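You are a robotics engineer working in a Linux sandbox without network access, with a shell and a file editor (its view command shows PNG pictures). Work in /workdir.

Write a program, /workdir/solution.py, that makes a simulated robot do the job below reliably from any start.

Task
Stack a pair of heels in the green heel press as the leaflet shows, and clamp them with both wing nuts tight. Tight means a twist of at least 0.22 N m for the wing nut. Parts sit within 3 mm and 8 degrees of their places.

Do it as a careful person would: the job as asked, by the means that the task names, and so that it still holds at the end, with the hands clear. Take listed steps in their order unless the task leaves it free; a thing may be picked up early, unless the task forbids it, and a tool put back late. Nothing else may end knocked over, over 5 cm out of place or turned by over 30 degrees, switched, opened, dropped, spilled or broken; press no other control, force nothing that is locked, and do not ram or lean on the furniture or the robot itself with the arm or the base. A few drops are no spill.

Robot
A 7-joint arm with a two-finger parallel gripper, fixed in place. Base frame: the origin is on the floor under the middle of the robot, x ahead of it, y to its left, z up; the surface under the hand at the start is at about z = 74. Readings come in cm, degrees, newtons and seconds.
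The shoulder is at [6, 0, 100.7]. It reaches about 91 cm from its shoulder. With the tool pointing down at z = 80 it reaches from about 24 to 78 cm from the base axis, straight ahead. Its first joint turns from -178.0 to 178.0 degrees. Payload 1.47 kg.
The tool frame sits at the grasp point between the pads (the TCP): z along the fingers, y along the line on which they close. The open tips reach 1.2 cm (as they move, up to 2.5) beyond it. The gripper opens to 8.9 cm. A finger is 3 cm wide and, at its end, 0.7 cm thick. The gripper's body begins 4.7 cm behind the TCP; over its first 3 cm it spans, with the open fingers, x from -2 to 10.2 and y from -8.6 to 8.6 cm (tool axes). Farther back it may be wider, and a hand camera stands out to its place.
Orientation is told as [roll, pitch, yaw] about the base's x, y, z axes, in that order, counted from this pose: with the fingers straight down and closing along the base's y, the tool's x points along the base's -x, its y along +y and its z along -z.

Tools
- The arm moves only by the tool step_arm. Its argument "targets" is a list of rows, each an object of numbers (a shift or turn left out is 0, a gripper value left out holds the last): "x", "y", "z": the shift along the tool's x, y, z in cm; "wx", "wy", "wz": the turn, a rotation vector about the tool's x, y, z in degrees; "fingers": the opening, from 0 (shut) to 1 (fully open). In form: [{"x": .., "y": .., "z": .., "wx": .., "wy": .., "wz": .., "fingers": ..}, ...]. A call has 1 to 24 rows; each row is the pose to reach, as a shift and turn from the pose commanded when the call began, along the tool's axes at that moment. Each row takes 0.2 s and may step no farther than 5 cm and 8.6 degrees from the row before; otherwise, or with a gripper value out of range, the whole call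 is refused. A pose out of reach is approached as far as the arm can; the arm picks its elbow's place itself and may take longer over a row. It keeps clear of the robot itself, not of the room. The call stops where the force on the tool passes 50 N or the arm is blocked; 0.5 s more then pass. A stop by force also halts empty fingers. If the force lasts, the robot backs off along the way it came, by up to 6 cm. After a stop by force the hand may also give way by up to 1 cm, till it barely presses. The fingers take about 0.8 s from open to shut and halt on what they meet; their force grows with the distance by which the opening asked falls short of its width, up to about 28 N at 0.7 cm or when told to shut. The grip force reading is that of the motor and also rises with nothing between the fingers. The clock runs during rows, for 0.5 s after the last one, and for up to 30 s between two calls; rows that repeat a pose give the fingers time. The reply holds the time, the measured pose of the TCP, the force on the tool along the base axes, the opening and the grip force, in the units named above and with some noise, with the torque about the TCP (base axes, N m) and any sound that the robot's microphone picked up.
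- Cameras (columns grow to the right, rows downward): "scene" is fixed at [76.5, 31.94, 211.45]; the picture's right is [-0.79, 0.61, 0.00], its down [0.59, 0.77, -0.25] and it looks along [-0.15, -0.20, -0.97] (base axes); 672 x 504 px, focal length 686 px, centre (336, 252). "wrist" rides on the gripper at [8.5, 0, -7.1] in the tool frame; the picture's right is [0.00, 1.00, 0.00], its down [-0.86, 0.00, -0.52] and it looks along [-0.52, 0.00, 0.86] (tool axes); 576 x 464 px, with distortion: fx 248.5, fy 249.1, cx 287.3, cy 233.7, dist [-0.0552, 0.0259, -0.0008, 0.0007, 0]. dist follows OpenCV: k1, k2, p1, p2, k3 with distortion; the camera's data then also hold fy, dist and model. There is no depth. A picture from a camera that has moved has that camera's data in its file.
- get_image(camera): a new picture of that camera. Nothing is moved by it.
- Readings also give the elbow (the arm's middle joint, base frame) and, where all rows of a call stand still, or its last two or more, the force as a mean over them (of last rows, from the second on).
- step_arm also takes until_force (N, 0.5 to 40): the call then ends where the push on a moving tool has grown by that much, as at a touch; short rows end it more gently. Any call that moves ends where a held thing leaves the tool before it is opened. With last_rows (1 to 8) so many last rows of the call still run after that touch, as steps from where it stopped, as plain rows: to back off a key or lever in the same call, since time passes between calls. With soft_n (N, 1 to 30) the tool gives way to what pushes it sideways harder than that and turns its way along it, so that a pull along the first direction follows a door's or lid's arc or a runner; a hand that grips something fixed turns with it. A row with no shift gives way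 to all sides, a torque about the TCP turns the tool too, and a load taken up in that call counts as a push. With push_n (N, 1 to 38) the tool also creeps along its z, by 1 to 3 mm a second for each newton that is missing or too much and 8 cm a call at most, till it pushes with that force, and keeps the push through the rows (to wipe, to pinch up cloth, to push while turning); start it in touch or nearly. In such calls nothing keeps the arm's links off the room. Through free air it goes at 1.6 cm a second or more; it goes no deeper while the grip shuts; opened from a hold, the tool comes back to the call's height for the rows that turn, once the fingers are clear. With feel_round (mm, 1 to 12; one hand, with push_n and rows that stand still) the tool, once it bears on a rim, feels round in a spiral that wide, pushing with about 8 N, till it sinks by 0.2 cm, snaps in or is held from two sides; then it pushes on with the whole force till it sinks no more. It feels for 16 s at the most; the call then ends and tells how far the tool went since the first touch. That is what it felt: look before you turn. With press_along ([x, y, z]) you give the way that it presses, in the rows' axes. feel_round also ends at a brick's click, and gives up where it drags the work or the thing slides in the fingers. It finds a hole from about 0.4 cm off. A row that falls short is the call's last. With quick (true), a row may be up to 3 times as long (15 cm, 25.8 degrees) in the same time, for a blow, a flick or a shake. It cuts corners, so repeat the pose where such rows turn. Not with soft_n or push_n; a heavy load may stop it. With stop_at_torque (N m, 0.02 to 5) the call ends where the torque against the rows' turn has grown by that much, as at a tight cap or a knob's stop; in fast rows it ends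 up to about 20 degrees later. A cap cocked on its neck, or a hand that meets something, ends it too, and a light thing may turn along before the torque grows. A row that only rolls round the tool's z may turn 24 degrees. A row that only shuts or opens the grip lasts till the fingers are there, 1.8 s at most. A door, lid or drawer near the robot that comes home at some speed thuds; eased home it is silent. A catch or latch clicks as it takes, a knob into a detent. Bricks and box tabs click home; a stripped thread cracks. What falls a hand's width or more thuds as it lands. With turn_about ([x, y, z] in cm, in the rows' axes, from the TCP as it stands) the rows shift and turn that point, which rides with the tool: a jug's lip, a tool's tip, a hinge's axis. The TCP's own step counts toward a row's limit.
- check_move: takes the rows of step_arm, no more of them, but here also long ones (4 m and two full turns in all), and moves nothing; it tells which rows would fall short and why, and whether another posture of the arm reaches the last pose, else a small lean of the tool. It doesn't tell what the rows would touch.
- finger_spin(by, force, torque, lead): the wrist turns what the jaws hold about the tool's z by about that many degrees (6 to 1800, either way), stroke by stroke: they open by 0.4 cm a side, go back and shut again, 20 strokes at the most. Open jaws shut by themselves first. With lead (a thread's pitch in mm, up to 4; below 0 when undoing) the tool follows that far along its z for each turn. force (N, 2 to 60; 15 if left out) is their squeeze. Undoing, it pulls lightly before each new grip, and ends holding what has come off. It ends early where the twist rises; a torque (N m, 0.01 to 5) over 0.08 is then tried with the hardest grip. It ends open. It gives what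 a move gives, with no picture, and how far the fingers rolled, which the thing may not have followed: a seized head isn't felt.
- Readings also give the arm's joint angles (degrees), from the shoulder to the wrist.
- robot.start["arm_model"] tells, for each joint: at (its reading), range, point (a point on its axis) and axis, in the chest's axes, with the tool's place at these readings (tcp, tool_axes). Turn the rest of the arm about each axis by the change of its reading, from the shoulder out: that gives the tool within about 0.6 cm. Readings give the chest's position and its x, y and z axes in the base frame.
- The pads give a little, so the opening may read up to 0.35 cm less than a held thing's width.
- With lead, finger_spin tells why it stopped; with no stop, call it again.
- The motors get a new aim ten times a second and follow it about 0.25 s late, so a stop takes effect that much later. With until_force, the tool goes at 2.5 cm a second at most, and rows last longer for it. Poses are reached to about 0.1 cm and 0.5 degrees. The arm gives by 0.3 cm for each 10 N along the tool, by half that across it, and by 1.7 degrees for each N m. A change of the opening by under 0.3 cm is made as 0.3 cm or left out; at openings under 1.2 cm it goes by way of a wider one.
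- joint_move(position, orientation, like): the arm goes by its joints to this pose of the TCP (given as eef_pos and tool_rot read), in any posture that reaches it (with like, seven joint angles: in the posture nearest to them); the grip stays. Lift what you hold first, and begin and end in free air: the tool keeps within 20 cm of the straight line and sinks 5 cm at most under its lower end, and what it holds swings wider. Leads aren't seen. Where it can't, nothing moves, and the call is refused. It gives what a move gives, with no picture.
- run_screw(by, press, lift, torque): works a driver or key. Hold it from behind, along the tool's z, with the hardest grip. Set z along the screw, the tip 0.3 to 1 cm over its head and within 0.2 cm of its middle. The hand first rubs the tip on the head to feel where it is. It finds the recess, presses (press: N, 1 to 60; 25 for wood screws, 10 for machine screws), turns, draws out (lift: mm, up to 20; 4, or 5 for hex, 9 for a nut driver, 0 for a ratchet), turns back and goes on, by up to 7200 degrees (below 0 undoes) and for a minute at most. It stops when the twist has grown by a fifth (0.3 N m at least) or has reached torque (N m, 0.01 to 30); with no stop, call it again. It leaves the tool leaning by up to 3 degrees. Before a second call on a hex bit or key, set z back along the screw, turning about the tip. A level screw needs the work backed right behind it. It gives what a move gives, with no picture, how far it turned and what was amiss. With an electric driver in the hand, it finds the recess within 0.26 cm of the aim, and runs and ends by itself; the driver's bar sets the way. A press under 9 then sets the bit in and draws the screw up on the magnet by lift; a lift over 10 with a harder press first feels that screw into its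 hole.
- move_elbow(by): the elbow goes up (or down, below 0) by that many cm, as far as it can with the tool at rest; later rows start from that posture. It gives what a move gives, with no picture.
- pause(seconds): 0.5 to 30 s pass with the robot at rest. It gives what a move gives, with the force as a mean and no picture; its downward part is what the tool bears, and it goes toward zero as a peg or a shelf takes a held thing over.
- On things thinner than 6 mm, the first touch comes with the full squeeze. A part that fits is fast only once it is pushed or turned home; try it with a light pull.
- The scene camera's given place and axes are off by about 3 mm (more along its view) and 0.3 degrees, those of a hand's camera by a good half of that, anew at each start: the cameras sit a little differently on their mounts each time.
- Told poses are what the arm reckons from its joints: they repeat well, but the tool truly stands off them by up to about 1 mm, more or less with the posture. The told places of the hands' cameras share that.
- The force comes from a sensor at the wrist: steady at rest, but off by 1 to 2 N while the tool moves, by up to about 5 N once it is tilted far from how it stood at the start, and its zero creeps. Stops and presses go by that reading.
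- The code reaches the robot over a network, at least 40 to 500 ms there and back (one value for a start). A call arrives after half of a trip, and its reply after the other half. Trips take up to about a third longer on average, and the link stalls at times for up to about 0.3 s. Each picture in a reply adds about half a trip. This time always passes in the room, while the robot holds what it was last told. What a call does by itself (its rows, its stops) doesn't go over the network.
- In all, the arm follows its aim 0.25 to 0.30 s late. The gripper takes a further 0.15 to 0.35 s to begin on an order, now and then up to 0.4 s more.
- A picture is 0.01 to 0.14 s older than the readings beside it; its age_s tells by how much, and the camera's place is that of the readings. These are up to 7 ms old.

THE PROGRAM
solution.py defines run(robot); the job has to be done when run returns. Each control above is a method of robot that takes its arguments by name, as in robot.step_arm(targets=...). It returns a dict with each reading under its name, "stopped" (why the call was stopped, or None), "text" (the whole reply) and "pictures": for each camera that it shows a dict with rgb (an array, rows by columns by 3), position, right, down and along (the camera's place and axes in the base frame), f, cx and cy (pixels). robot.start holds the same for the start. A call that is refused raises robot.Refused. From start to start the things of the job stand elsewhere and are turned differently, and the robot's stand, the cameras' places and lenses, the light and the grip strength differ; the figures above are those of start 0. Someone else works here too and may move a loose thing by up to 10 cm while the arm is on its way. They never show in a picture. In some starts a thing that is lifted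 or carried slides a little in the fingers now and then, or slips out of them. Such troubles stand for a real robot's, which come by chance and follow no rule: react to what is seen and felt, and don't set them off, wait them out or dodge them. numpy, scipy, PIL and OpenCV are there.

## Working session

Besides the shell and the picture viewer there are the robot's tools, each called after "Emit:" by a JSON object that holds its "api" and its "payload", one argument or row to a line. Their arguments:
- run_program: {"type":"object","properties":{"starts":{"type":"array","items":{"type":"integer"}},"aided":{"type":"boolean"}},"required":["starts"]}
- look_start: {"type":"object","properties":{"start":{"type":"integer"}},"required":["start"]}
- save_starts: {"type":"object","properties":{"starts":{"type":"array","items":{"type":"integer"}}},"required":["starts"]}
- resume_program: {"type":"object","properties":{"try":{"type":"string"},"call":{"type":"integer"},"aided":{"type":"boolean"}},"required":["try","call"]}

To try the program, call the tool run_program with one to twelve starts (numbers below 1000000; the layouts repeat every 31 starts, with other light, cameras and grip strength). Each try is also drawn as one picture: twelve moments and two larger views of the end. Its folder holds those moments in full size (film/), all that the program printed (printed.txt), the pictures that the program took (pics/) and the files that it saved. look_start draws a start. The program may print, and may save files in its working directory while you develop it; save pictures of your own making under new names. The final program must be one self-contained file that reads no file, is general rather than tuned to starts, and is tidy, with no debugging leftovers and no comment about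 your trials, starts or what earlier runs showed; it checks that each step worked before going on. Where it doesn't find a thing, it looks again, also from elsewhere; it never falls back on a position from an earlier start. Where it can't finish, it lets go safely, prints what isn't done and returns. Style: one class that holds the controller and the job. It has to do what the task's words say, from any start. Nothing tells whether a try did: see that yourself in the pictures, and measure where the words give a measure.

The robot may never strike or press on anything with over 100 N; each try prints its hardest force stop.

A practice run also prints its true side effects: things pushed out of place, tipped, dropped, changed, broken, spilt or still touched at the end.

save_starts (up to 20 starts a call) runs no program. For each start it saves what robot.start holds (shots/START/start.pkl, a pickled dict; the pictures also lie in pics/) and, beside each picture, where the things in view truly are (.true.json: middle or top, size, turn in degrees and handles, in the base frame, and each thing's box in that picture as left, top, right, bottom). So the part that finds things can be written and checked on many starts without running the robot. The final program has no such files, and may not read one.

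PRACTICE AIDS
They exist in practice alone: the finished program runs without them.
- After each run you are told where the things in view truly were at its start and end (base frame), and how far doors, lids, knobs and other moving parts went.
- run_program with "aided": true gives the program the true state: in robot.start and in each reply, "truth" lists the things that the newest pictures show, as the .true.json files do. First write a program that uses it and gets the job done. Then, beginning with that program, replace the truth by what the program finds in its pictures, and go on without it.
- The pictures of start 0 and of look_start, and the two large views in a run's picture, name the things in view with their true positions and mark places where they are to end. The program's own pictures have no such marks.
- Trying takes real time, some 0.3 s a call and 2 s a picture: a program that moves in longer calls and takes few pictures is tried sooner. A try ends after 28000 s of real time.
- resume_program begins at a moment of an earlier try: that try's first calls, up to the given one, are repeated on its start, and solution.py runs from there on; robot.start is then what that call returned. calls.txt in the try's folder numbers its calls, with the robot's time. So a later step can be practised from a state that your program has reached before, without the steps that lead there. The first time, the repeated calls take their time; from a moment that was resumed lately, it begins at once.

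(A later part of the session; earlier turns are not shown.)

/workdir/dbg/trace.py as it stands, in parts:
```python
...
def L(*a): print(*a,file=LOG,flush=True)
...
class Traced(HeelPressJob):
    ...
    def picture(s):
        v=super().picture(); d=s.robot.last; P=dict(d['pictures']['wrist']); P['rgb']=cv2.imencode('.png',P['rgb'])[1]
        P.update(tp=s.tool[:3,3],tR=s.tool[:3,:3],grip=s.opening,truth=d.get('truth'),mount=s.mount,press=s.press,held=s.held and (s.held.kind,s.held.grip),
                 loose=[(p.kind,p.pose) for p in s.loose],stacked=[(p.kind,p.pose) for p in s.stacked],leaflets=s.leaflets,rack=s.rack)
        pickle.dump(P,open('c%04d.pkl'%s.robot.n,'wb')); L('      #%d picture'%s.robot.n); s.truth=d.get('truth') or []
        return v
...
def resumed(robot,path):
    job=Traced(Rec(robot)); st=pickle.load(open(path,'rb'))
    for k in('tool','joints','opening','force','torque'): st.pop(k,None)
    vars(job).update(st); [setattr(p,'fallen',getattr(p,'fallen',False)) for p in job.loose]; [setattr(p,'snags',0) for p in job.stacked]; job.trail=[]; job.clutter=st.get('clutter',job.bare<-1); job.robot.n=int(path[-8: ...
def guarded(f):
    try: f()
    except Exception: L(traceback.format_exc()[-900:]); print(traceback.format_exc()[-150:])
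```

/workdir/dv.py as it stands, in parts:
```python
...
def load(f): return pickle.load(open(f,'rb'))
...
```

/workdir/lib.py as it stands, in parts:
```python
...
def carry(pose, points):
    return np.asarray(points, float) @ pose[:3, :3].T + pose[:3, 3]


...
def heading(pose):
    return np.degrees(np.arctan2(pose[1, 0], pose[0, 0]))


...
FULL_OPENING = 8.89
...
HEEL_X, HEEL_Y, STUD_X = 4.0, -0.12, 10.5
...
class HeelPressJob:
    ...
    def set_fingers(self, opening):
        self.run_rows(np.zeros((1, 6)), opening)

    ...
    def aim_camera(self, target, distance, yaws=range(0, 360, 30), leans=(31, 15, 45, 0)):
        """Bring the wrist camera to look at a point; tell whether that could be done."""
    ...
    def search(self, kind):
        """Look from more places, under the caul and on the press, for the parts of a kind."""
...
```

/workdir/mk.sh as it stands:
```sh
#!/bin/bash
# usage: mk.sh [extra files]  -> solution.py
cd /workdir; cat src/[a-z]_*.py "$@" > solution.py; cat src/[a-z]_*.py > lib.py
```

```bash
cd /workdir && cat src/b_models.py; cat dbg/e20.py; cat dbg/trace.py; ls runs | tail -30
```

```text
# ------------------------------------------------------------------------------ parts

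LAYERS = ("dark lift", "pale lift", "oxblood lift", "tan lift", "rubber top piece")
CAUL, BAR, NUT = "wooden caul", "pressure bar", "wing nut"
PRESS, RACK, LEAFLET = "heel press", "bar rest", "leaflet"
WANTED = {**dict.fromkeys(LAYERS, 2), CAUL: 1, BAR: 1, NUT: 2}

LAYER_THICKNESS = 0.8
BREAST_Y = -2.3
PLATE_TOP, PIN_TOP, BAR_TOP, STUD_TOP = 1.6, 5.6, 7.6, 8.7
HEEL_X, HEEL_Y, STUD_X = 4.0, -0.12, 10.5
RACK_TOP, RACK_AHEAD = 1.2, 3.3
HUB_RADIUS, HUB_HEIGHT, WING_SPAN, THREAD_PITCH = 0.8, 1.25, 4.4, 0.125
WING = np.array([[0.75, 0.25], [1.2, 0.35], [2.2, 1.25], [2.15, 2.05], [1.92, 2.3],
                 [1.5, 2.3], [1.2, 2.12], [0.7, 1.35]])

STEP, HOLE, LINE = 0, 1, 2


def trace(corners, spacing, style=STEP, facing=UP):
    """Samples along a closed polygon: point, tangent, the way it must be seen from, style.

    With facing None a sample is seen from outside the polygon, which runs anticlockwise.
    """
    sides = np.roll(corners, -1, 0) - corners
    ends = np.cumsum(np.linalg.norm(sides, axis=1))
    count = max(int(ends[-1] / spacing), 8)
    along = (np.arange(count) + 0.5) * ends[-1] / count
    side = np.searchsorted(ends, along)
    tangents = unit(sides)[side]
    points = corners[side] + sides[side] - tangents * (ends[side] - along)[:, None]
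    faces = np.cross(tangents, UP) if facing is None else np.tile(facing, (count, 1))
    return np.c_[points, tangents, faces, np.full(count, style)]


def slab(outline, thickness, holes, hole_radius, spacing, colour):
    """A flat part with holes. Its frame lies in its underside, midway between the holes."""
    top = trace(level(outline, thickness), spacing)
    rims = [trace(level(circle(at, hole_radius, 48), height), 0.13, HOLE, facing)
            for at, (height, facing) in product(holes, ((thickness, UP), (0, -UP)))]
    edges = np.concatenate([top, trace(level(outline, 0), 2 * spacing, facing=None)] + rims)
    return SimpleNamespace(outline=outline, thickness=thickness, top=top, edges=edges,
                           colour=np.array(colour), pieces=[prism(outline, 0, thickness)],
                           skin=prism(top[::2, :2], 0, thickness))


def heel_outline(width, length, breast=BREAST_Y):
    radius = width / 2
    return np.r_[[[-0.945 * radius, breast], [0.945 * radius, breast]],
                 arc((0, breast + length - radius), radius, 0, 180, 19)]


def heel_layer(width, length, colour):
    model = slab(heel_outline(width, length), LAYER_THICKNESS, [(0, -1.1), (0, 1.1)],
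                 0.22, 0.3, colour)
    model.width, model.length = width, length
    return model


def clamp_bar(width, thickness, colour):
    model = slab(rectangle(12, width / 2), thickness, [(-STUD_X, 0), (STUD_X, 0)],
                 0.46, 0.5, colour)
    model.width = width
    return model


def wing_nut():
    """Its frame lies in the foot of the hub: z along the bore, x along the wings."""
    wing = prism(WING, -0.17, 0.17)[:, [0, 2, 1]]
    hub, bore = circle((0, 0), HUB_RADIUS, 24), circle((0, 0), 0.4, 48)
    rims = [trace(level(bore, HUB_HEIGHT), 0.15, HOLE), trace(level(bore, 0), 0.15, HOLE, -UP),
            trace(level(hub, 0), 0.25, facing=-UP)]
    blade = trace(level(WING, 0), 0.3)[:, [0, 2, 1]]
    return SimpleNamespace(pieces=[prism(hub, 0, HUB_HEIGHT), wing, wing * (-1, 1, 1)],
                           edges=np.concatenate(rims),
                           skin=np.r_[prism(hub[::2], 0, HUB_HEIGHT), blade, blade * (-1, 1, 1)])


def heel_press():
    plate = np.concatenate([arc((x, y), 1.2, first, first + 90, 4) for x, y, first in (
        (11.7, 3.8, 0), (-11.7, 3.8, 90), (-11.7, -3.35, 180), (11.7, -3.35, 270))])
    lines = [trace(level(heel_outline(6.12, 6.12, -2.58) + (x, 0), PLATE_TOP + 0.04), 0.3, LINE)
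             for x in (-HEEL_X, HEEL_X)]
    screws = [trace(level(circle(at, 0.38, 48), PLATE_TOP + 0.06), 0.2)
              for at in product((-11.51, 11.51), (-3.32, 3.7))]
    studs = [prism(circle((x, 0), 0.42, 8), 0, STUD_TOP) for x in (-STUD_X, STUD_X)]
    pins = [box((x - 0.2, x + 0.2), (-1.45, 1.2), (0, PIN_TOP)) for x in (-HEEL_X, HEEL_X)]
    return SimpleNamespace(edges=np.concatenate(lines + screws),
                           pieces=[prism(plate, 0, PLATE_TOP)] + studs + pins)


def bar_rest():
    rails = [rectangle(0.6, 4.8) + (x, 0) for x in (-7, 7)]
    return SimpleNamespace(
        edges=np.concatenate([trace(level(rail, RACK_TOP), 0.4) for rail in rails]),
        pieces=[prism(rail, 0, RACK_TOP) for rail in rails] + [prism(rectangle(7, 0.9), 0, 0.4)])


def leaflet():
    """A card on a stand. Its frame lies under the middle of the lower edge; it leans along y."""
    face = np.array([[-21, 0, 0.7], [21, 0, 0.7], [21, 15.0, 26.7], [-21, 15.0, 26.7]])
    return SimpleNamespace(edges=trace(face, 1.5, facing=np.array([0, -0.866, 0.5])),
                           pieces=[np.r_[face, box((-21, 21), (0, 19.3), (0,))]])


MODELS = {
    "dark lift": heel_layer(5.8, 5.8, (-0.54, 0.14, -0.11)),
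    "pale lift": heel_layer(5.4, 5.5, (0.37, -0.03, -0.04)),
    "oxblood lift": heel_layer(5.0, 5.2, (-0.44, 0.56, -0.21)),
    "tan lift": heel_layer(4.6, 4.9, (-0.06, 0.27, 0.30)),
    "rubber top piece": heel_layer(4.3, 4.7, (-0.9, -0.18, -0.29)),
    CAUL: clamp_bar(3.6, 1.2, (0.4, 0.06, 0.05)),
    BAR: clamp_bar(2.0, 0.8, (0.4, -0.14, -0.24)),
    NUT: wing_nut(),
    PRESS: heel_press(),
    RACK: bar_rest(),
    LEAFLET: leaflet(),
}



def run(robot):
    job=resumed(robot,'/workdir/runs/036_start147/state0406.pkl')
    def go():
        stud=min([job.press@shift(x,0,STUD_TOP) for x in (-STUD_X,STUD_X)],key=lambda s:apart(s,job.tool))
        nut=SimpleNamespace(kind=NUT,stud=stud,pose=raised(stud,-.8),gap=.136,roll=job.wrist_roll(),snags=0); job.stacked.append(nut)
        job.clear_press(); job.reseat_bar(); job.picture()
        for i in range(4): job.stroke(nut,TIGHT,min(180,(nut.gap-.04)/.125*360+1))
    guarded(go); L('END')


# ======================= debugging wrapper (not part of the final program)
import pickle, traceback, time as _time
np.set_printoptions(suppress=True,precision=2,linewidth=200)
LOG=open('log.txt','w')
def L(*a): print(*a,file=LOG,flush=True)
def PS(p): return '(%.2f %.2f %.2f y%.1f t%.1f)'%(*p[:3,3],heading(p),tilt(p))
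class Rec:
    def __init__(s,robot): s._r=robot; s.start=robot.start; s.Refused=robot.Refused; s.n=0; s.truth={}; s.pics=0; s.last=robot.start; s.q=robot.start.get('joint angles')
    def __getattr__(s,name):
        f=getattr(s._r,name)
        def call(**kw):
            s.n+=1
            try: d=f(**kw)
            except Exception as e: L('   #%d %s REFUSED %s'%(s.n,name,e),s.q,np.array(kw.get('like',0)),np.array(kw.get('position',0))); raise
            s.last=d; s.q=d.get('joint angles',s.q)
            for ln in d['text'].split('\n'):
                if 'sound' in ln or 'heard' in ln: L('SOUND',s.n,ln)
            if name!='get_image':
                o={k:v for k,v in kw.items() if k not in('targets','position','orientation','like')}
                t=kw.get('targets'); 
                L('      #%d %s %s %s t%.0f %s %s F%s T%s w%.2f %s'%(s.n,name[:4],(len(t),{k:round(v,2) for k,v in t[-1].items() if abs(v)>.02 or k=='fingers'}) if t else '',o or '',d['time'],d['eef_pos'],d['tool_rot'],d['wrist_force'],d['wrist_torque'],d['grip_width'],(d['stopped'] or '')[:70]),*(('q',np.round(d['joint angles']).astype(int),'dq %.0f'%abs(np.array(d['joint angles'])-kw['like']).max()) if 'like' in kw else ()))
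            return d
        return call
class Traced(HeelPressJob):
    def __init__(s,r): super().__init__(r); JOB[0]=s
    def picture(s):
        v=super().picture(); d=s.robot.last; P=dict(d['pictures']['wrist']); P['rgb']=cv2.imencode('.png',P['rgb'])[1]
        P.update(tp=s.tool[:3,3],tR=s.tool[:3,:3],grip=s.opening,truth=d.get('truth'),mount=s.mount,press=s.press,held=s.held and (s.held.kind,s.held.grip),
                 loose=[(p.kind,p.pose) for p in s.loose],stacked=[(p.kind,p.pose) for p in s.stacked],leaflets=s.leaflets,rack=s.rack)
        pickle.dump(P,open('c%04d.pkl'%s.robot.n,'wb')); L('      #%d picture'%s.robot.n); s.truth=d.get('truth') or []
        return v
    def err(s,kind,pose):
        m=MODELS[kind]; c=carry(pose,(0,0,1.15) if kind==NUT else (0,BREAST_Y+m.length/2 if kind in LAYERS else 0,m.thickness/2))
        T=[t for t in getattr(s,'truth',[]) if t['name']==kind]
        if not T: return ''
        t=min(T,key=lambda t:np.linalg.norm(c-t['centre'])); return 'err %s yaw %.0f/%s tilt %.0f/%s'%(c-t['centre'],heading(pose),t['yaw'],tilt(pose),t['tilt'])
    def check_grip(s):
        r=super().check_grip(); h=s.held; v=untwist(h.grip@(turn(X,180) if h.kind!=NUT else np.eye(4)))
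        L('    grip',h.kind,h.grip[:3,3],'up',h.grip[:3,2],'x',h.grip[:3,0],'shift %.2f'%r,'final',h.final,'agree %.2f'%AG[0],s.err(h.kind,s.tool@h.grip)); return r
    def close_on(s,part,g):
        L('  grasp',part.kind,PS(part.pose),'tool y%.0f lean %.0f'%(heading(g.tool),180-tilt(g.tool)),'span %.1f open %.1f cost %.0f final %s'%(g.span,g.opening,g.cost,g.final),s.err(part.kind,part.pose)); return super().close_on(part,g)
    def stroke(s,nut,t,a):
        g=nut.gap; r=super().stroke(nut,t,a); L('  stroke x%.0f T%.2f gap %.3f->%.3f'%(nut.stud[0,3],t,g,nut.gap),r); return r
    def feel_for_hole(s):
        z=s.tool[2,3]; super().feel_for_hole(); L('  feel',s.robot.last.get('the tool went since the first touch'),'dz %.2f'%(s.tool[2,3]-z),(s.robot.last['stopped'] or '')[:60])
    def release_at(s,pose,*a):
        L('  set down',PS(pose)); return super().release_at(pose,*a)
    def survey(s):
        L('press',PS(s.press),'mount',untwist(s.mount),'leaflets',[PS(l) for l in s.leaflets]); super().survey()
        L('known',[p.kind[:4] for p in s.loose],'rack',s.rack is not None and PS(s.rack)); cv2.imwrite('bare.png',((s.bare[::-1]+1)*127).astype(np.uint8))
    def save(s):
        st={k:v for k,v in vars(s).items() if k not in('robot','truth')}
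        st['loose']=[SimpleNamespace(**{**vars(p),'views':[]}) for p in s.loose]
        pickle.dump(st,open('state%04d.pkl'%s.robot.n,'wb'))
    def fetch(s,kind):
        L('FETCH',kind,'at call',s.robot.n,'cpu %.0f'%_time.process_time()); s.save(); return super().fetch(kind)
AG=[0]; _fih=fit_in_hand
def fit_in_hand(*a):
    r=_fih(*a); AG[0]=r[1]; return r
class Mishap(Exception):
    def __init__(s,m): L('MISHAP',m); super().__init__(m)
_sf=spot_fallen
def spot_fallen(views,kind,*a):
    t=_time.process_time(); r=_sf(views,kind,*a); L('HUNT',kind,'views',len(views),r is not None and PS(r),"%.2f"%DEBUG[-1][0][0] if DEBUG[-1] else 0,'cpu %.0f'%(_time.process_time()-t),r is not None and JOB[0].err(kind,r),'call',JOB[0].robot.n); return r
JOB=[None]
def run(robot):
    job=Traced(Rec(robot))
    try: job.run()
    except Exception: L(traceback.format_exc()); print(traceback.format_exc()[-200:])
    L('END cpu %.0f'%_time.process_time())
def resumed(robot,path):
    job=Traced(Rec(robot)); st=pickle.load(open(path,'rb'))
    for k in('tool','joints','opening','force','torque'): st.pop(k,None)
    vars(job).update(st); [setattr(p,'fallen',getattr(p,'fallen',False)) for p in job.loose]; [setattr(p,'snags',0) for p in job.stacked]; job.trail=[]; job.clutter=st.get('clutter',job.bare<-1); job.robot.n=int(path[-8:-4]); return job
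def guarded(f):
    try: f()
    except Exception: L(traceback.format_exc()[-900:]); print(traceback.format_exc()[-150:])
032_start103
032_start104
032_start105
033_start103
034_start106
034_start107
034_start108
034_start111
034_start112
034_start113
035_start125
035_start129
035_start130
035_start131
035_start133
035_start134
035_start136
035_start139
036_start140
036_start145
036_start147
036_start148
036_start149
036_start151
036_start152
036_start153
037_start147
038_start147
039_start147
040_start147
```

```bash
cd /workdir && ls runs/036_start147 | head -30; grep -n "FETCH\|stroke\|feel\|MISHAP" runs/036_start147/log.txt | tail -50; cat runs/040_start147/printed.txt | head; ls runs/040_start147 runs/040_start147/pics
```

```text
bare.png
c0003.pkl
c0005.pkl
c0007.pkl
c0009.pkl
c0011.pkl
c0013.pkl
c0015.pkl
c0017.pkl
c0019.pkl
c0021.pkl
c0028.pkl
c0036.pkl
c0038.pkl
c0040.pkl
c0048.pkl
c0052.pkl
c0054.pkl
c0061.pkl
c0065.pkl
c0073.pkl
c0076.pkl
c0078.pkl
c0085.pkl
c0088.pkl
c0096.pkl
c0100.pkl
c0102.pkl
c0109.pkl
c0111.pkl
489:FETCH wing nut at call 406 cpu 87
510:      #424 step (3, {}) {'push_n': 6, 'feel_round': 3, 'press_along': [0.027921638723568995, -0.010467701325118211, 0.999555305783506]} t791 [3.43, -57.6, 85.08] [-0.2, -1.2, -118.0] F[0.1, 0.2, 0.1] T[0.05, 0.02, 0.01] w1.68 stopped in row 3: it sank and bears again, or is held from two sides; 
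511:  feel [-0.01, 0.01, -0.29] dz -0.33 stopped in row 3: it sank and bears again, or is held from t
525:  stroke x3 T0.42 gap 0.681->0.616 False
531:  stroke x3 T0.42 gap 0.616->0.553 False
537:  stroke x3 T0.42 gap 0.553->0.491 False
543:  stroke x3 T0.42 gap 0.491->0.428 False
549:  stroke x3 T0.42 gap 0.428->0.366 False
555:  stroke x3 T0.42 gap 0.366->0.304 False
561:  stroke x3 T0.42 gap 0.304->0.241 False
567:  stroke x3 T0.42 gap 0.241->0.179 False
579:  stroke x3 T0.42 gap 0.179->0.136 False
589:  stroke x3 T0.42 gap 0.136->0.114 False
597:  stroke x3 T0.42 gap 0.114->0.132 False
607:  stroke x3 T0.42 gap 0.132->0.115 False
615:  stroke x3 T0.42 gap 0.115->0.132 False
625:  stroke x3 T0.42 gap 0.132->0.114 False
633:  stroke x3 T0.42 gap 0.114->0.132 False
643:  stroke x3 T0.42 gap 0.132->0.114 False
651:  stroke x3 T0.42 gap 0.114->0.132 False
661:  stroke x3 T0.42 gap 0.132->0.115 False
669:  stroke x3 T0.42 gap 0.115->0.132 False
679:  stroke x3 T0.42 gap 0.132->0.115 False
686:  stroke x3 T0.42 gap 0.115->0.111 True
695:  stroke x3 T0.42 gap 0.681->0.615 False
701:  stroke x3 T0.42 gap 0.615->0.553 False
707:  stroke x3 T0.42 gap 0.553->0.490 False
713:  stroke x3 T0.42 gap 0.490->0.428 False
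719:  stroke x3 T0.42 gap 0.428->0.366 False
725:  stroke x3 T0.42 gap 0.366->0.303 False
731:  stroke x3 T0.42 gap 0.303->0.241 False
737:  stroke x3 T0.42 gap 0.241->0.178 False
743:  stroke x3 T0.42 gap 0.178->0.116 False
749:  stroke x3 T0.42 gap 0.116->0.053 False
757:  stroke x3 T0.20 gap 0.053->0.033 False
767:  stroke x3 T0.20 gap 0.111->0.108 True
774:  stroke x3 T0.20 gap 0.108->0.106 True
785:  stroke x3 T0.20 gap 0.033->0.012 False
793:  stroke x3 T0.20 gap 0.012->-0.009 False
803:  stroke x3 T0.20 gap 0.106->0.105 True
810:  stroke x3 T0.20 gap 0.105->0.105 True
821:  stroke x3 T0.20 gap -0.009->-0.031 False
830:  stroke x3 T0.20 gap -0.031->-0.042 True
840:  stroke x3 T0.20 gap 0.105->0.105 True
847:  stroke x3 T0.42 gap 0.105->0.104 True
860:  stroke x3 T0.42 gap -0.042->-0.064 False
867:  stroke x3 T0.42 gap -0.064->-0.067 True
877:  stroke x3 T0.42 gap 0.104->0.104 True
884:  stroke x3 T0.42 gap 0.104->0.104 True
894:  stroke x3 T0.42 gap -0.067->-0.067 True
runs/040_start147:
c0417.pkl
calls.txt
film
film.png
log.txt
pics
printed.txt
solution.py

runs/040_start147/pics:
549_wrist.json
549_wrist.png
```

```bash
cd /workdir && awk '/FETCH pressure bar/,/FETCH wing nut/' runs/036_start147/log.txt | cut -c1-230 | head -70
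```

```text
FETCH pressure bar at call 285 cpu 72
      #286 join   t544 [-12.0, -52.5, 84.77] [-0.1, 0.0, 88.0] F[-0.2, -0.2, -0.2] T[0.04, -0.01, -0.01] w4.92  q [-108   24   -1  106    1   50  -17] dq 1
      #287 picture
  grasp pressure bar (-11.93 -50.48 75.19 y88.3 t0.0) tool y-92 lean 0 span 2.0 open 3.5 cost 20 final True err [-0.13 -0.18 -0.01] yaw 88/88.0 tilt 0/0
      #288 step (3, {'z': 3.44, 'wx': -0.1, 'wz': -0.28, 'fingers': 0.39})  t547 [-11.96, -52.51, 81.32] [-0.1, 0.0, 88.6] F[-0.2, 0.0, 0.0] T[0.0, -0.02, 0.0] w3.52 
      #289 step (1, {'fingers': 0.39})  t548 [-11.96, -52.53, 81.35] [0.0, 0.0, 88.6] F[-0.2, -0.2, -0.2] T[0.04, -0.02, 0.0] w3.52 
      #290 step (10, {'x': -0.05, 'y': 0.03, 'z': 3.22, 'wz': 0.32}) {'until_force': 4} t550 [-12.04, -52.4, 78.15] [0.0, 0.0, 88.1] F[-0.1, -0.1, -0.1] T[0.03, 0.0, -0.01] w3.52 
      #291 step (2, {'x': 0.08, 'y': -0.05, 'z': 0.32, 'wz': -0.18})  t552 [-12.02, -52.53, 77.9] [0.0, 0.0, 88.1] F[0.0, 0.0, -0.1] T[0.01, 0.01, 0.0] w3.52 
      #292 step (1, {'fingers': 0.0})  t553 [-12.03, -52.54, 77.78] [0.0, 0.1, 88.1] F[-0.2, -0.3, -0.2] T[0.01, -0.03, 0.0] w1.99 
      #293 step (4, {'z': -4.5})  t555 [-11.95, -52.58, 82.34] [0.0, 0.1, 88.1] F[-0.3, -0.1, -3.1] T[-0.04, -0.03, -0.01] w1.99 
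      #294 picture
    grip pressure bar [-2.06 -0.    2.6 ] up [ 0.  0. -1.] x [-1. -0. -0.] shift 0.08 final True agree 0.83 err [-0.08 -0.13  0.04] yaw 88/88.0 tilt 0/0
      #295 join   t557 [3.33, -49.24, 91.33] [0.1, 0.1, 89.8] F[-0.1, 0.0, -3.1] T[-0.05, -0.01, -0.02] w1.99  q [-93   8   0 117   0  55  -3] dq 0
      #296 join   t559 [3.41, -49.2, 87.33] [0.1, 0.1, 89.8] F[-0.3, -0.1, -3.1] T[-0.04, -0.04, -0.01] w1.99  q [-93  11   0 120   0  49  -3] dq 0
      #297 step (2, {'z': 1.22, 'wx': 0.06, 'wy': -0.06, 'wz': -0.25})  t560 [3.38, -49.27, 86.13] [0.1, 0.2, 90.3] F[-0.1, 0.1, -3.0] T[-0.06, -0.01, 0.0] w1.99 
      #298 picture
    grip pressure bar [-2.1   0.01  2.62] up [ 0.  0. -1.] x [-1.  0. -0.] shift 0.06 final True agree 0.86 err [-0.04 -0.18  0.  ] yaw 90/90.0 tilt 0/0
      #299 step (2, {'y': -0.03, 'z': 0.45, 'wx': 0.04, 'wy': -0.17, 'wz': 0.37})  t562 [3.43, -49.26, 85.65] [0.2, -0.2, 89.8] F[0.1, -0.1, -3.0] T[-0.04, 0.01, 0.0] w1.99 
      #300 step (14, {'z': 1.02, 'wx': 0.14, 'wy': 0.23, 'wz': -0.13}) {'until_force': 3} t564 [3.42, -49.31, 85.19] [-0.3, -0.3, 89.8] F[0.2, -0.2, -3.0] T[-0.02, 0.03, 0.0] w1.99 stopped in row 8: the force on the tool changed b
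      #301 step (2, {'z': -1.0})  t565 [3.42, -49.23, 86.23] [-0.3, -0.2, 89.8] F[-0.1, 0.0, -3.1] T[-0.05, -0.01, -0.01] w1.99 
      #302 step (2, {'x': 0.04, 'z': 0.1, 'wx': -0.36, 'wy': 0.23, 'wz': -0.13})  t566 [3.42, -49.25, 86.12] [0.2, -0.1, 90.3] F[0.0, 0.0, -3.1] T[-0.05, 0.0, 0.0] w1.99 
      #303 picture
    grip pressure bar [-2.07  0.05  2.6 ] up [-0.01  0.   -1.  ] x [-1.    0.    0.01] shift 0.11 final True agree 0.86 err [-0.05 -0.17 -0.07] yaw 90/90.0 tilt 0/0
      #304 step (2, {'y': -0.19, 'z': 0.47, 'wx': 0.08, 'wy': -0.22, 'wz': 0.38})  t568 [3.53, -49.36, 85.62] [0.2, 0.0, 89.8] F[0.0, 0.0, -2.8] T[-0.05, 0.01, -0.01] w1.99 
      #305 step (14, {'x': -0.11, 'y': -0.08, 'z': 1.02, 'wx': 0.08, 'wy': -0.32, 'wz': -0.12}) {'until_force': 3} t570 [3.6, -49.27, 85.22] [0.3, -0.1, 89.7] F[-0.5, 0.2, -2.7] T[-0.01, -0.02, 0.0] w1.99 stopped in row 9: the for
      #306 step (2, {'z': -1.0})  t571 [3.61, -49.23, 86.26] [0.3, -0.1, 89.7] F[-0.1, -0.1, -3.1] T[-0.03, -0.01, 0.0] w1.99 
      #307 step (2, {'x': 0.03, 'y': 0.16, 'z': 0.16, 'wx': 0.18, 'wy': -0.22, 'wz': -0.22})  t573 [3.46, -49.26, 86.06] [-0.1, -0.6, 90.2] F[-0.2, -0.1, -2.9] T[-0.03, -0.02, 0.0] w1.99 
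      #308 picture
    grip pressure bar [-2.06  0.08  2.59] up [-0.  0. -1.] x [-1.  0.  0.] shift 0.06 final True agree 0.84 err [-0.13 -0.17 -0.01] yaw 90/90.0 tilt 1/1
      #309 step (2, {'x': -0.16, 'y': -0.11, 'z': 0.41, 'wx': -0.25, 'wy': 0.5, 'wz': 0.27})  t574 [3.53, -49.15, 85.69] [0.3, 0.1, 89.7] F[-0.4, -0.1, -3.3] T[-0.04, -0.05, 0.0] w1.99 
      #310 step (15, {'x': -0.06, 'y': -0.05, 'z': 1.09, 'wx': 0.15, 'wy': -0.2, 'wz': -0.23}) {'until_force': 3} t576 [3.53, -49.13, 85.13] [0.3, 0.1, 89.9] F[-0.5, -1.1, -3.7] T[-0.09, 0.01, 0.08] w1.99 stopped in row 9: the for
      #311 step (2, {'z': -1.0})  t578 [3.62, -49.07, 86.19] [-0.1, -0.2, 89.7] F[0.1, -0.1, -3.0] T[-0.03, 0.02, 0.0] w1.99 
      #312 step (2, {'x': 0.17, 'y': 0.13, 'z': 0.09, 'wx': -0.25, 'wy': 0.1, 'wz': -0.23})  t579 [3.45, -49.22, 86.11] [0.4, 0.0, 90.3] F[0.0, 0.0, -3.1] T[-0.04, 0.0, 0.0] w1.99 
      #313 picture
    grip pressure bar [-2.07  0.04  2.62] up [-0.  0. -1.] x [-1.  0.  0.] shift 0.05 final True agree 0.84 err [-0.12 -0.15 -0.01] yaw 90/90.0 tilt 0/0
      #314 step (2, {'x': -0.11, 'y': 0.09, 'z': 0.43, 'wx': 0.33, 'wy': -0.08, 'wz': 0.36})  t580 [3.32, -49.12, 85.71] [-0.1, 0.0, 89.7] F[0.1, -0.1, -3.0] T[-0.03, 0.02, 0.0] w1.99 
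      #315 step (15, {'y': -0.04, 'z': 1.08, 'wx': -0.17, 'wy': -0.08, 'wz': -0.24}) {'until_force': 3} t584 [3.36, -49.13, 84.63] [-0.1, -0.3, 89.9] F[0.1, 0.0, -2.9] T[-0.05, 0.01, 0.01] w1.99 
      #316 step (4, {'z': 0.8}) {'until_force': 14} t586 [3.35, -49.14, 83.76] [-0.1, -0.3, 89.9] F[0.0, 0.0, -2.9] T[-0.04, 0.0, 0.01] w1.99 
      #317 step (11, {'z': 0.93}) {'until_force': 9} t588 [3.37, -49.16, 83.4] [-0.1, -0.1, 89.9] F[0.0, -0.6, -1.6] T[-0.11, 0.02, 0.0] w1.99 stopped in row 10: the force on the tool changed by as much as was ask
      #318 step (1, {'fingers': 0.37})  t590 [3.38, -49.16, 83.41] [-0.1, -0.2, 89.9] F[-0.1, 0.0, -0.2] T[0.01, -0.02, -0.01] w3.24 
      #319 step (6, {'x': -0.02, 'z': -7.0})  t592 [3.4, -49.16, 90.4] [-0.1, -0.1, 89.8] F[0.0, 0.0, -0.3] T[0.01, 0.0, 0.0] w3.29 
      #320 picture
FETCH wing nut at call 320 cpu 74
```

```bash
cd /workdir && cat > t26.py <<'EOF'
import pickle,glob,sys,re,numpy as np
np.set_printoptions(suppress=True,precision=3,linewidth=200)
for run in sorted(glob.glob('runs/03[456]_*')+glob.glob('runs/027_*')):
    log=open(run+'/log.txt').read()
    m=re.search(r'FETCH wing nut at call (\d+)',log)
    if not m: continue
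    n=int(m.group(1))
    try: P=pickle.load(open(run+'/c%04d.pkl'%n,'rb'))
    except Exception as e: continue
    T=P['truth'] or []
    pr=[t for t in T if 'press' in t['name'] and 'bar' not in t['name']]
    out=[]
    for t in T:
        if t['name'] in('pressure bar','wooden caul'):
            c=np.array(t['centre']); loc=np.linalg.inv(P['press'])@np.r_[c,1]
            out.append('%s %s tilt %s'%(t['name'][-4:],loc[:3],t['tilt']))
    print(run[5:],out)
print(T[0])
EOF
python3 t26.py | head -40
```

```text
027_start64 ['caul [0.021 0.118 6.089] tilt 0', ' bar [-0.05   0.048  7.089] tilt 0']
027_start65 ['caul [ 0.01  -0.174  6.065] tilt 0', ' bar [-0.09  -0.173  7.065] tilt 0']
027_start66 ['caul [-0.042 -0.154  6.16 ] tilt 0', ' bar [-0.042 -0.154  7.16 ] tilt 0']
027_start79 ['caul [-0.054  0.2    6.098] tilt 0', ' bar [-0.054  0.2    7.098] tilt 0']
027_start84 ['caul [-0.037  0.114  6.155] tilt 0', ' bar [0.063 0.014 7.155] tilt 0']
027_start88 ['caul [0.005 0.13  6.159] tilt 0', ' bar [0.005 0.13  7.159] tilt 0']
027_start92 ['caul [-0.179  0.035  6.092] tilt 0', ' bar [-0.179  0.135  7.092] tilt 0']
034_start106 ['caul [0.074 0.165 6.214] tilt 0', ' bar [0.074 0.165 7.214] tilt 0']
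034_start107 ['caul [ 0.068 -0.052  6.134] tilt 180', ' bar [-0.032 -0.052  7.134] tilt 0']
034_start111 ['caul [-0.061  0.152  6.154] tilt 0', ' bar [-0.061  0.252  7.154] tilt 180']
034_start112 ['caul [-0.148 -0.106  6.188] tilt 180', ' bar [-0.148  0.094  7.188] tilt 0']
034_start113 ['caul [-0.005 -0.104  6.176] tilt 0', ' bar [ 0.095 -0.104  7.176] tilt 0']
035_start125 ['caul [0.134 0.169 6.072] tilt 0', ' bar [0.033 0.069 7.072] tilt 0']
035_start129 ['caul [ 0.003 -0.036  6.113] tilt 0', ' bar [-0.097 -0.035  7.113] tilt 0']
035_start130 ['caul [-0.044  0.094  6.277] tilt 0', ' bar [-0.145 -0.006  7.277] tilt 0']
035_start131 ['caul [0.031 0.112 6.231] tilt 0', ' bar [-0.069  0.013  7.231] tilt 0']
035_start133 ['caul [ 0.117 -0.15   6.135] tilt 0', ' bar [ 0.017 -0.15   7.135] tilt 0']
035_start134 ['caul [-0.077 -0.081  6.172] tilt 0', ' bar [ 0.023 -0.081  7.172] tilt 0']
035_start136 ['caul [0.107 0.057 6.15 ] tilt 0', ' bar [0.107 0.057 7.15 ] tilt 0']
035_start139 ['caul [-0.115 -0.06   6.088] tilt 0', ' bar [-0.015 -0.06   7.088] tilt 0']
036_start140 ['caul [-0.169 -0.038  6.088] tilt 0', ' bar [-0.269 -0.038  7.088] tilt 0']
036_start145 ['caul [-0.1    0.055  6.23 ] tilt 0', ' bar [-0.1    0.055  7.23 ] tilt 0']
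036_start147 ['caul [ 0.167 -0.098  6.187] tilt 0', ' bar [0.167 0.002 7.187] tilt 0']
036_start148 ['caul [0.15  0.078 6.224] tilt 0', ' bar [ 0.15  -0.022  7.224] tilt 0']
036_start149 ['caul [-0.049 -0.124  6.133] tilt 0', ' bar [-0.05  -0.024  7.133] tilt 0']
036_start151 ['caul [-0.069  0.017  6.116] tilt 0', ' bar [-0.069  0.017  7.116] tilt 0']
036_start152 ['caul [0.062 0.119 6.046] tilt 0', ' bar [-0.038  0.119  7.046] tilt 0']
036_start153 ['caul [-0.056 -0.083  6.12 ] tilt 0', ' bar [-0.056  0.017  7.12 ] tilt 0']
{'name': 'dark lift', 'centre': [62.1, 8.0, 76.0], 'size': [5.8, 5.8, 0.8], 'yaw': -91.0, 'tilt': 0, 'foot_top_z': [75.6, 76.4]}
```

```bash
cd /workdir && cat t23.py | head -30; cat t9.py | head -30; sed -n 1,283p src/a_geometry.py
```

```text
import sys
from dv import *
run=sys.argv[1]; kind=sys.argv[2]; rows=[]
for group in sys.argv[3:]:
    ims=[]
    for n in group.split(','):
        v,P=cview(f'runs/{run}/c{int(n):04d}.pkl'); c=np.r_[P['press'][:2,3],77]
        T=[t for t in P['truth'] if t['name'].startswith(kind)]
        T=min(T,key=lambda t:np.linalg.norm(np.array(t['centre'])-c)+50*(t['tilt']<3)) if T else dict(centre=c)
        ims.append(draw(v,[],3,(T['centre'],60),False))
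    print(T); rows.append(np.hstack(ims))
cv2.imwrite('v/a.png',np.vstack(rows))
import sys
from dv import *
run=sys.argv[1]; ims=[]
for n in sys.argv[2:]:
    v,P=cview(f'runs/{run}/c{int(n):04d}.pkl'); tool=frame(P['tR'],P['tp'])
    items=list(P['loose'])+list(P['stacked'])
    if P['held']: items.append((P['held'][0],tool@P['held'][1])); c=(tool@P['held'][1])[:3,3]
    else:
        near=sorted(P['loose']+P['stacked'][-1:],key=lambda it:np.linalg.norm(it[1][:3,3]-carry(tool,(0,0,6))))
        c=near[0][1][:3,3]
    ims.append(draw(v,items,2.2,(c,90),False)); cv2.putText(ims[-1],n,(5,20),0,.6,(0,255,255),2)
while len(ims)%3: ims.append(ims[0]*0)
cv2.imwrite('v/a.png',np.vstack([np.hstack(ims[i:i+3]) for i in range(0,len(ims),3)]))
"""Stack a pair of heels in the green heel press and clamp them with both wing nuts.

Lengths are in cm and angles in degrees. A pose is a 4 x 4 matrix in the base frame.
The press frame lies on the bench midway between the studs: x runs from stud to stud
and y points to the round backs of the heels.
"""
from contextlib import suppress
from itertools import islice, product
from types import SimpleNamespace

import cv2
import numpy as np
from scipy.spatial import ConvexHull
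from scipy.spatial.transform import Rotation

# ------------------------------------------------------------------------------ poses

X, Y, Z = 0, 1, 2
UP = np.array([0.0, 0.0, 1.0])


def rotations(axis, radians):
    """Rotation matrices about one coordinate axis, for any array of angles."""
    i, j = (axis + 1) % 3, (axis + 2) % 3
    matrix = np.zeros(np.shape(radians) + (3, 3))
    matrix[..., axis, axis] = 1
    matrix[..., i, i] = matrix[..., j, j] = np.cos(radians)
    matrix[..., j, i] = np.sin(radians)
    matrix[..., i, j] = -matrix[..., j, i]
    return matrix


def frame(axes, origin=(0, 0, 0)):
    pose = np.eye(4)
    pose[:3, :3], pose[:3, 3] = axes, origin
    return pose


def shift(x=0.0, y=0.0, z=0.0):
    return frame(np.eye(3), (x, y, z))


def turn(axis, degrees):
    return frame(rotations(axis, np.radians(degrees)))


def twist(values):
    """The pose given by a shift and a rotation vector."""
    return frame(Rotation.from_rotvec(values[3:], degrees=True).as_matrix(), values[:3])


def untwist(pose):
    return np.r_[pose[:3, 3], Rotation.from_matrix(pose[:3, :3]).as_rotvec(degrees=True)]


def inverse(pose):
    return frame(pose[:3, :3].T, -pose[:3, :3].T @ pose[:3, 3])


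def carry(pose, points):
    return np.asarray(points, float) @ pose[:3, :3].T + pose[:3, 3]


def raised(pose, height):
    return shift(z=height) @ pose


def heading(pose):
    return np.degrees(np.arctan2(pose[1, 0], pose[0, 0]))


def tilt(pose):
    return np.degrees(np.arccos(np.clip(pose[2, 2], -1, 1)))


def apart(first, second):
    """Horizontal distance between two poses."""
    return np.linalg.norm(first[:2, 3] - second[:2, 3])


def alike(first, second, distance=2.5, angle=14):
    """Whether two poses are nearly the same."""
    difference = untwist(inverse(first) @ second)
    return np.linalg.norm(difference[:3]) < distance and np.linalg.norm(difference[3:]) < angle


def unit(vectors):
    return vectors / (np.linalg.norm(vectors, axis=-1, keepdims=True) + 1e-12)


def box(xs, ys, zs):
    return np.array(list(product(xs, ys, zs)), float)


def arc(centre, radius, first, last, count):
    angles = np.radians(np.linspace(first, last, count))
    return np.asarray(centre) + radius * np.c_[np.cos(angles), np.sin(angles)]


def circle(centre, radius, count=12):
    return arc(centre, radius, 0, 360, count + 1)[:-1]


def level(outline, height):
    return np.c_[outline, np.full(len(outline), height)]


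def prism(outline, bottom, top):
    return np.r_[level(outline, bottom), level(outline, top)]


def rectangle(half_x, half_y):
    return np.array([[half_x, -half_y], [half_x, half_y], [-half_x, half_y], [-half_x, -half_y]])


# -------------------------------------------------------------------------------- arm

BENCH_Z = 74.0
SHOULDER = np.array([6.0, 0.0, 100.7])
UPPER_ARM = np.array([5.25, 0.0, 29.3])
FOREARM = np.array([-7.75, 0.0, 34.25])
HAND = np.array([-7.6, 0.0, 24.68])
FLANGE_TO_TOOL = np.diag([-1.0, -1.0, 1.0])
TOOL_DOWN = turn(Y, 180)
JOINT_RANGE = np.array([[-168, 168], [-70, 112], [-80, 80], [34, 184],
                        [-95, 95], [-60, 170], [-168, 168]])
FULL_OPENING = 8.89
PAD_HALF = 1.55
CAMERA_AT = np.array([8.5, 0.0, -7.1])
CAMERA_LOOK = np.array([-0.518, 0.0, 0.855])


def hand(yaw, lean=0.0):
    """Tool axes with the camera towards `yaw` and the fingers leaning out that way."""
    return turn(Z, yaw) @ turn(Y, -lean) @ turn(X, 180)


def links(joints):
    """Frames of the forearm and of the next two links, all at the wrist point, and the tool's."""
    q = np.radians(joints)
    upper = rotations(Z, q[0]) @ rotations(Y, q[1]) @ rotations(Z, q[2])
    fore = upper @ rotations(Y, q[3])
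    fork = fore @ rotations(Z, q[4])
    last = fork @ rotations(Y, q[5])
    wrist = SHOULDER + upper @ UPPER_ARM + fore @ FOREARM
    return (frame(fore, wrist), frame(fork, wrist), frame(last, wrist),
            frame(last @ rotations(Z, q[6]) @ FLANGE_TO_TOOL, wrist + last @ HAND))


def forward(joints):
    return links(joints)[-1]


def postures(tool):
    """Joint angles that reach a tool pose, one or more for each angle of the last joint."""
    q7 = np.radians(np.arange(-168, 169, 3.0))
    last = tool[:3, :3] @ FLANGE_TO_TOOL @ rotations(Z, -q7)
    wrist = tool[:3, 3] - last @ HAND - SHOULDER
    upper, fore = np.linalg.norm(UPPER_ARM), np.linalg.norm(FOREARM)
    bend = ((wrist ** 2).sum(1) - upper ** 2 - fore ** 2) / (2 * upper * fore)
    q4 = (np.arccos(np.clip(bend, -1, 1)) + np.arctan2(UPPER_ARM[0], UPPER_ARM[2])
          - np.arctan2(FOREARM[0], FOREARM[2]))
    in_fore = FOREARM + np.einsum("nji,j->ni", rotations(Y, q4), UPPER_ARM)
    in_hand = np.einsum("nji,nj->ni", last, wrist)
    sine = -in_hand[:, 1] / np.minimum(in_fore[:, 0], -1e-6)
    solvable = (abs(bend) < 1) & (abs(sine) < 1)
    found = []
    for q5 in (np.arcsin(np.clip(sine, -1, 1)), np.pi - np.arcsin(np.clip(sine, -1, 1))):
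        q6 = (np.arctan2(in_fore[:, 0] * np.cos(q5), in_fore[:, 2])
              - np.arctan2(in_hand[:, 0], in_hand[:, 2]))
        arm = last @ rotations(Y, -q6) @ rotations(Z, -q5) @ rotations(Y, -q4)
        for side in (1, -1):
            q1 = np.arctan2(side * arm[:, 1, 2], side * arm[:, 0, 2])
            q2 = side * np.arccos(np.clip(arm[:, 2, 2], -1, 1))
            q3 = np.arctan2(side * arm[:, 2, 1], -side * arm[:, 2, 0])
            found.append(np.degrees(np.c_[q1, q2, q3, q4, q5, q6, q7])[solvable])
    joints = (np.concatenate(found) + 180) % 360 - 180
    return joints[((joints >= JOINT_RANGE[:, 0]) & (joints <= JOINT_RANGE[:, 1])).all(1)]


def strain(joints):
    """How awkward postures are: elbow aside, arm stretched, wrist bent back, a joint at its end."""
    q = np.asarray(joints).T
    return (abs(q[2]) + 0.3 * abs(q[4]) + 2 * np.maximum(0, abs(q[6]) - 150)
            + 3 * np.maximum(0, 50 - q[3]) + 2 * np.maximum(0, q[3] - 152)
            + np.clip(15 - 3 * q[5], 0, 60))


def posture(tool, near=None):
    """The easiest posture for a tool pose, or the one closest to `near`; None if out of reach."""
    joints = postures(tool)
    if not len(joints):
        return None
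    cost = strain(joints)
    if near is not None:
        cost = 0.2 * cost + abs(joints - near).sum(1)
    return joints[cost.argmin()]


def tool_path(first, last):
    """Where the TCP passes while the joints go evenly from one posture to another."""
    return np.array([forward(joints)[:3, 3] for joints in np.linspace(first, last, 9)])


def path_length(route):
    points = np.concatenate([tool_path(*leg) for leg in zip(route, route[1:])])
    return np.linalg.norm(np.diff(points, axis=0), axis=1).sum()


def tip_reach(opening):
    """How far the fingertips stand beyond the TCP: they swing forward as they close."""
    return np.sqrt(5.5 ** 2 - (opening / 2 - 0.9) ** 2) - 2.934


def finger_pieces(opening):
    """Convex pieces of both fingers and their links, in the tool frame."""
    tip, pad = tip_reach(opening), opening / 2
    pieces = [
        box((-PAD_HALF, PAD_HALF), (pad, pad + 0.72), (tip - 3.9, tip)),
        box((-1.1, 1.1), (pad + 0.3, pad + 1.42), (tip - 4.5, tip - 1.25)),
        np.r_[box((-1.2, 1.2), (pad + 0.3, pad + 1.5), (tip - 3.3,)),
              box((-1.2, 1.2), (pad + 1.0, pad + 3.7), (tip - 5.6, tip - 7.0))],
        np.r_[box((-1.9, 1.9), (pad + 0.35, pad + 1.85), (tip - 3.9, tip - 4.9)),
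              box((-1.9, 1.9), (1.2, 3.2), (-7.6,))],
        np.r_[box((-1.2, 1.2), (pad + 2.0, pad + 4.1), (tip - 6.2,)),
              box((-1.2, 1.2), (3.0, 5.8), (-8.6,))],
    ]
    return pieces + [piece * (1, -1, 1) for piece in pieces]


def finger_probes(opening):
    """Points on the fingers that stand for them when clearance is checked."""
    tip, pad = tip_reach(opening), opening / 2
    across = np.linspace(-PAD_HALF, PAD_HALF, 7)
    link = np.linspace(-1.9, 1.9, 6)
    points = np.r_[box(across, (pad, pad + 0.72), tip - np.array([0, 0.7, 1.5, 2.3, 3.1])),
                   box((-1.1, 0, 1.1), (pad + 1.42,), (tip - 1.25, tip - 2.2, tip - 3.3)),
                   box(link, (pad + 0.35, pad + 1.1, pad + 1.85), (tip - 4,)),
                   box(link, 0.8 * pad + np.array([0.5, 1.3, 2.1]), (tip - 5.2,)),
                   box(link, 0.6 * pad + np.array([0.7, 1.5, 2.3]), (tip - 6.3,)),
                   box((-1.2, -0.4, 0.4, 1.2), (pad + 2.6,), (tip - 4.6,)),
                   box((-1.2, -0.4, 0.4, 1.2), (pad + 3.3, pad + 4.0), (tip - 5.6, tip - 7))]
    return np.r_[points, points * (1, -1, 1)]


LINK_BALLS = (
    np.array([[7.75, -8, -34.25, 8], [6, 0, -34.25, 8], [0, 0, -30, 6], [0, 0, -25, 5.2],
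              [0, 0, -20, 5]]),
    np.array([[0, 0, -15, 5], [0, -3, -11.5, 4.8], [0, -5.5, -7.5, 4.6], [0, -6, -3.5, 4.6],
              [0, -5.5, 0, 5.2], [0, 2, 0, 5.5]]),
    np.array([[-3.8, 0, 0, 5.5], [-7.6, 0, -0.3, 5.5], [-7.6, 0, 4.5, 5.2], [-7.6, 0, 8.7, 5]]),
    np.r_[np.c_[box((-1, 1), np.arange(-3.3, 3.4, 1.1), (-5.7,)), np.full(14, 1.1)],
          np.c_[box((-1.5, 0, 1.5), np.arange(-4.5, 4.6, 1.5), (-7.6,)), np.full(21, 1.4)],
          np.c_[box((-1, 1), (-3, 0, 3), (-9.6, -12.5)), np.full(12, 3.0)],
          np.c_[box((7.4, 9.2), (-1.2, 1.2), (-7.2, -9.2)), np.full(8, 1.5)],
          [[6.5, 0, -12, 2], [-3.5, 0, -12, 2.4]]],
)


def arm_balls(joints):
    """Balls (centre and radius) that cover the arm from the elbow to the palm and the camera."""
    return np.concatenate([np.c_[carry(link, balls[:, :3]), balls[:, 3]]
                           for link, balls in zip(links(joints), LINK_BALLS)])


def solid(points):
    """Face planes of the convex body that reaches from the points down through the bench."""
    planes = ConvexHull(np.r_[points, level(points[:, :2], BENCH_Z - 40)]).equations
    planes = planes[planes[:, 2] > -0.5]
    return planes[np.unique(planes.round(3), axis=0, return_index=True)[1]]


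def bundle(solids):
    """Solids packed for `gaps`."""
    return np.concatenate(solids), np.cumsum([0] + [len(s) for s in solids[:-1]])


def gaps(points, bundled):
    """Distance from each point to the nearest solid; negative inside one."""
    planes, starts = bundled
    return np.maximum.reduceat(points @ planes[:, :3].T + planes[:, 3], starts, axis=1).min(1)
```

```bash
cd /workdir && cat > dbg/e21.py <<'EOF'


def run(robot):
    job=resumed(robot,'/workdir/runs/036_start147/state0320.pkl')
    def go():
        job.set_fingers(FULL_OPENING)
        for x in (-STUD_X,STUD_X):
            c=carry(job.press,(x,0,7))
            ok=job.aim_camera(c,15,range(0,360,15),(31,)); L('top',x,ok)
            if ok: job.picture()
            h=heading(job.press)
            for yaws in ((h+90,h+75,h+105),(h-90,h-75,h-105),(h+(0 if x>0 else 180),)):
                ok=job.aim_camera(c,18,yaws,(-35,-25,-15)); L('side',x,yaws,ok)
                if ok: job.picture()
    guarded(go); L('END')
EOF
./mk.sh dbg/trace.py dbg/e21.py
```

```text
(no output)
```

Emit:
{"api": "resume_program", "payload": {
  "try": "036_start147",
  "call": 320,
  "aided": true
}}

```text
start 147: the program ran to its end; ended at 626 s after 22 calls; force stops 0; side effects: none; picture: runs/041_start147/film.png
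truly, at the start (base frame, cm): dark lift middle [11.6, -73.4, 74.4], turned -148.0 degrees; dark lift middle [-7.4, -26.1, 74.4], turned -56.0 degrees; pale lift middle [12.3, -34.4, 74.4], turned 81.0 degrees; pale lift middle [13.1, -45.3, 74.4], turned 3.0 degrees; oxblood lift middle [25.1, -24.6, 74.4], turned -91.0 degrees; oxblood lift middle [-5.4, -64.8, 74.4], turned -29.0 degrees; tan lift middle [28.8, -49.5, 74.4], turned 131.0 degrees; tan lift middle [29.6, -41.2, 74.4], turned -25.0 degrees; rubber top piece middle [15.7, -58.8, 74.4], turned -28.0 degrees; rubber top piece middle [1.4, -26.4, 74.4], turned 128.0 degrees; wooden caul middle [7.4, -29.0, 75.4], turned 127.0 degrees; pressure bar middle [-11.8, -50.3, 75.6], turned 88.0 degrees; wing nut middle [2.0, -76.6, 74.8], turned 95.0 degrees; wing nut middle [-16.2, -20.4, 74.8], turned 61.0 degrees; leaflet middle [-24.6, -47.0, 87.3], turned 90.0 degrees; bar rest middle [-8.5, -50.4, 74.6], turned 88.0 degrees
truly, at the end (base frame, cm): dark lift middle [3.0, -43.0, 76.0], turned 90.0 degrees; dark lift middle [3.0, -51.0, 76.0], turned 89.0 degrees; pale lift middle [3.1, -43.0, 76.8], turned 90.0 degrees; pale lift middle [3.2, -51.0, 76.8], turned 90.0 degrees; oxblood lift middle [3.3, -42.9, 77.6], turned 90.0 degrees; oxblood lift middle [3.3, -51.0, 77.6], turned 90.0 degrees; tan lift middle [3.4, -43.0, 78.4], turned 90.0 degrees; tan lift middle [3.5, -51.0, 78.4], turned 90.0 degrees; rubber top piece middle [3.5, -43.0, 79.2], turned 90.0 degrees; rubber top piece middle [3.5, -51.0, 79.2], turned 90.0 degrees; wooden caul middle [3.5, -47.0, 80.2], turned 90.0 degrees; pressure bar middle [3.4, -47.0, 81.2], turned 90.0 degrees; wing nut middle [2.0, -76.6, 74.8], turned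 95.0 degrees; bar rest middle [-8.5, -50.4, 74.6], turned 88.0 degrees; leaflet middle [-24.6, -47.0, 87.3], turned 90.0 degrees
```

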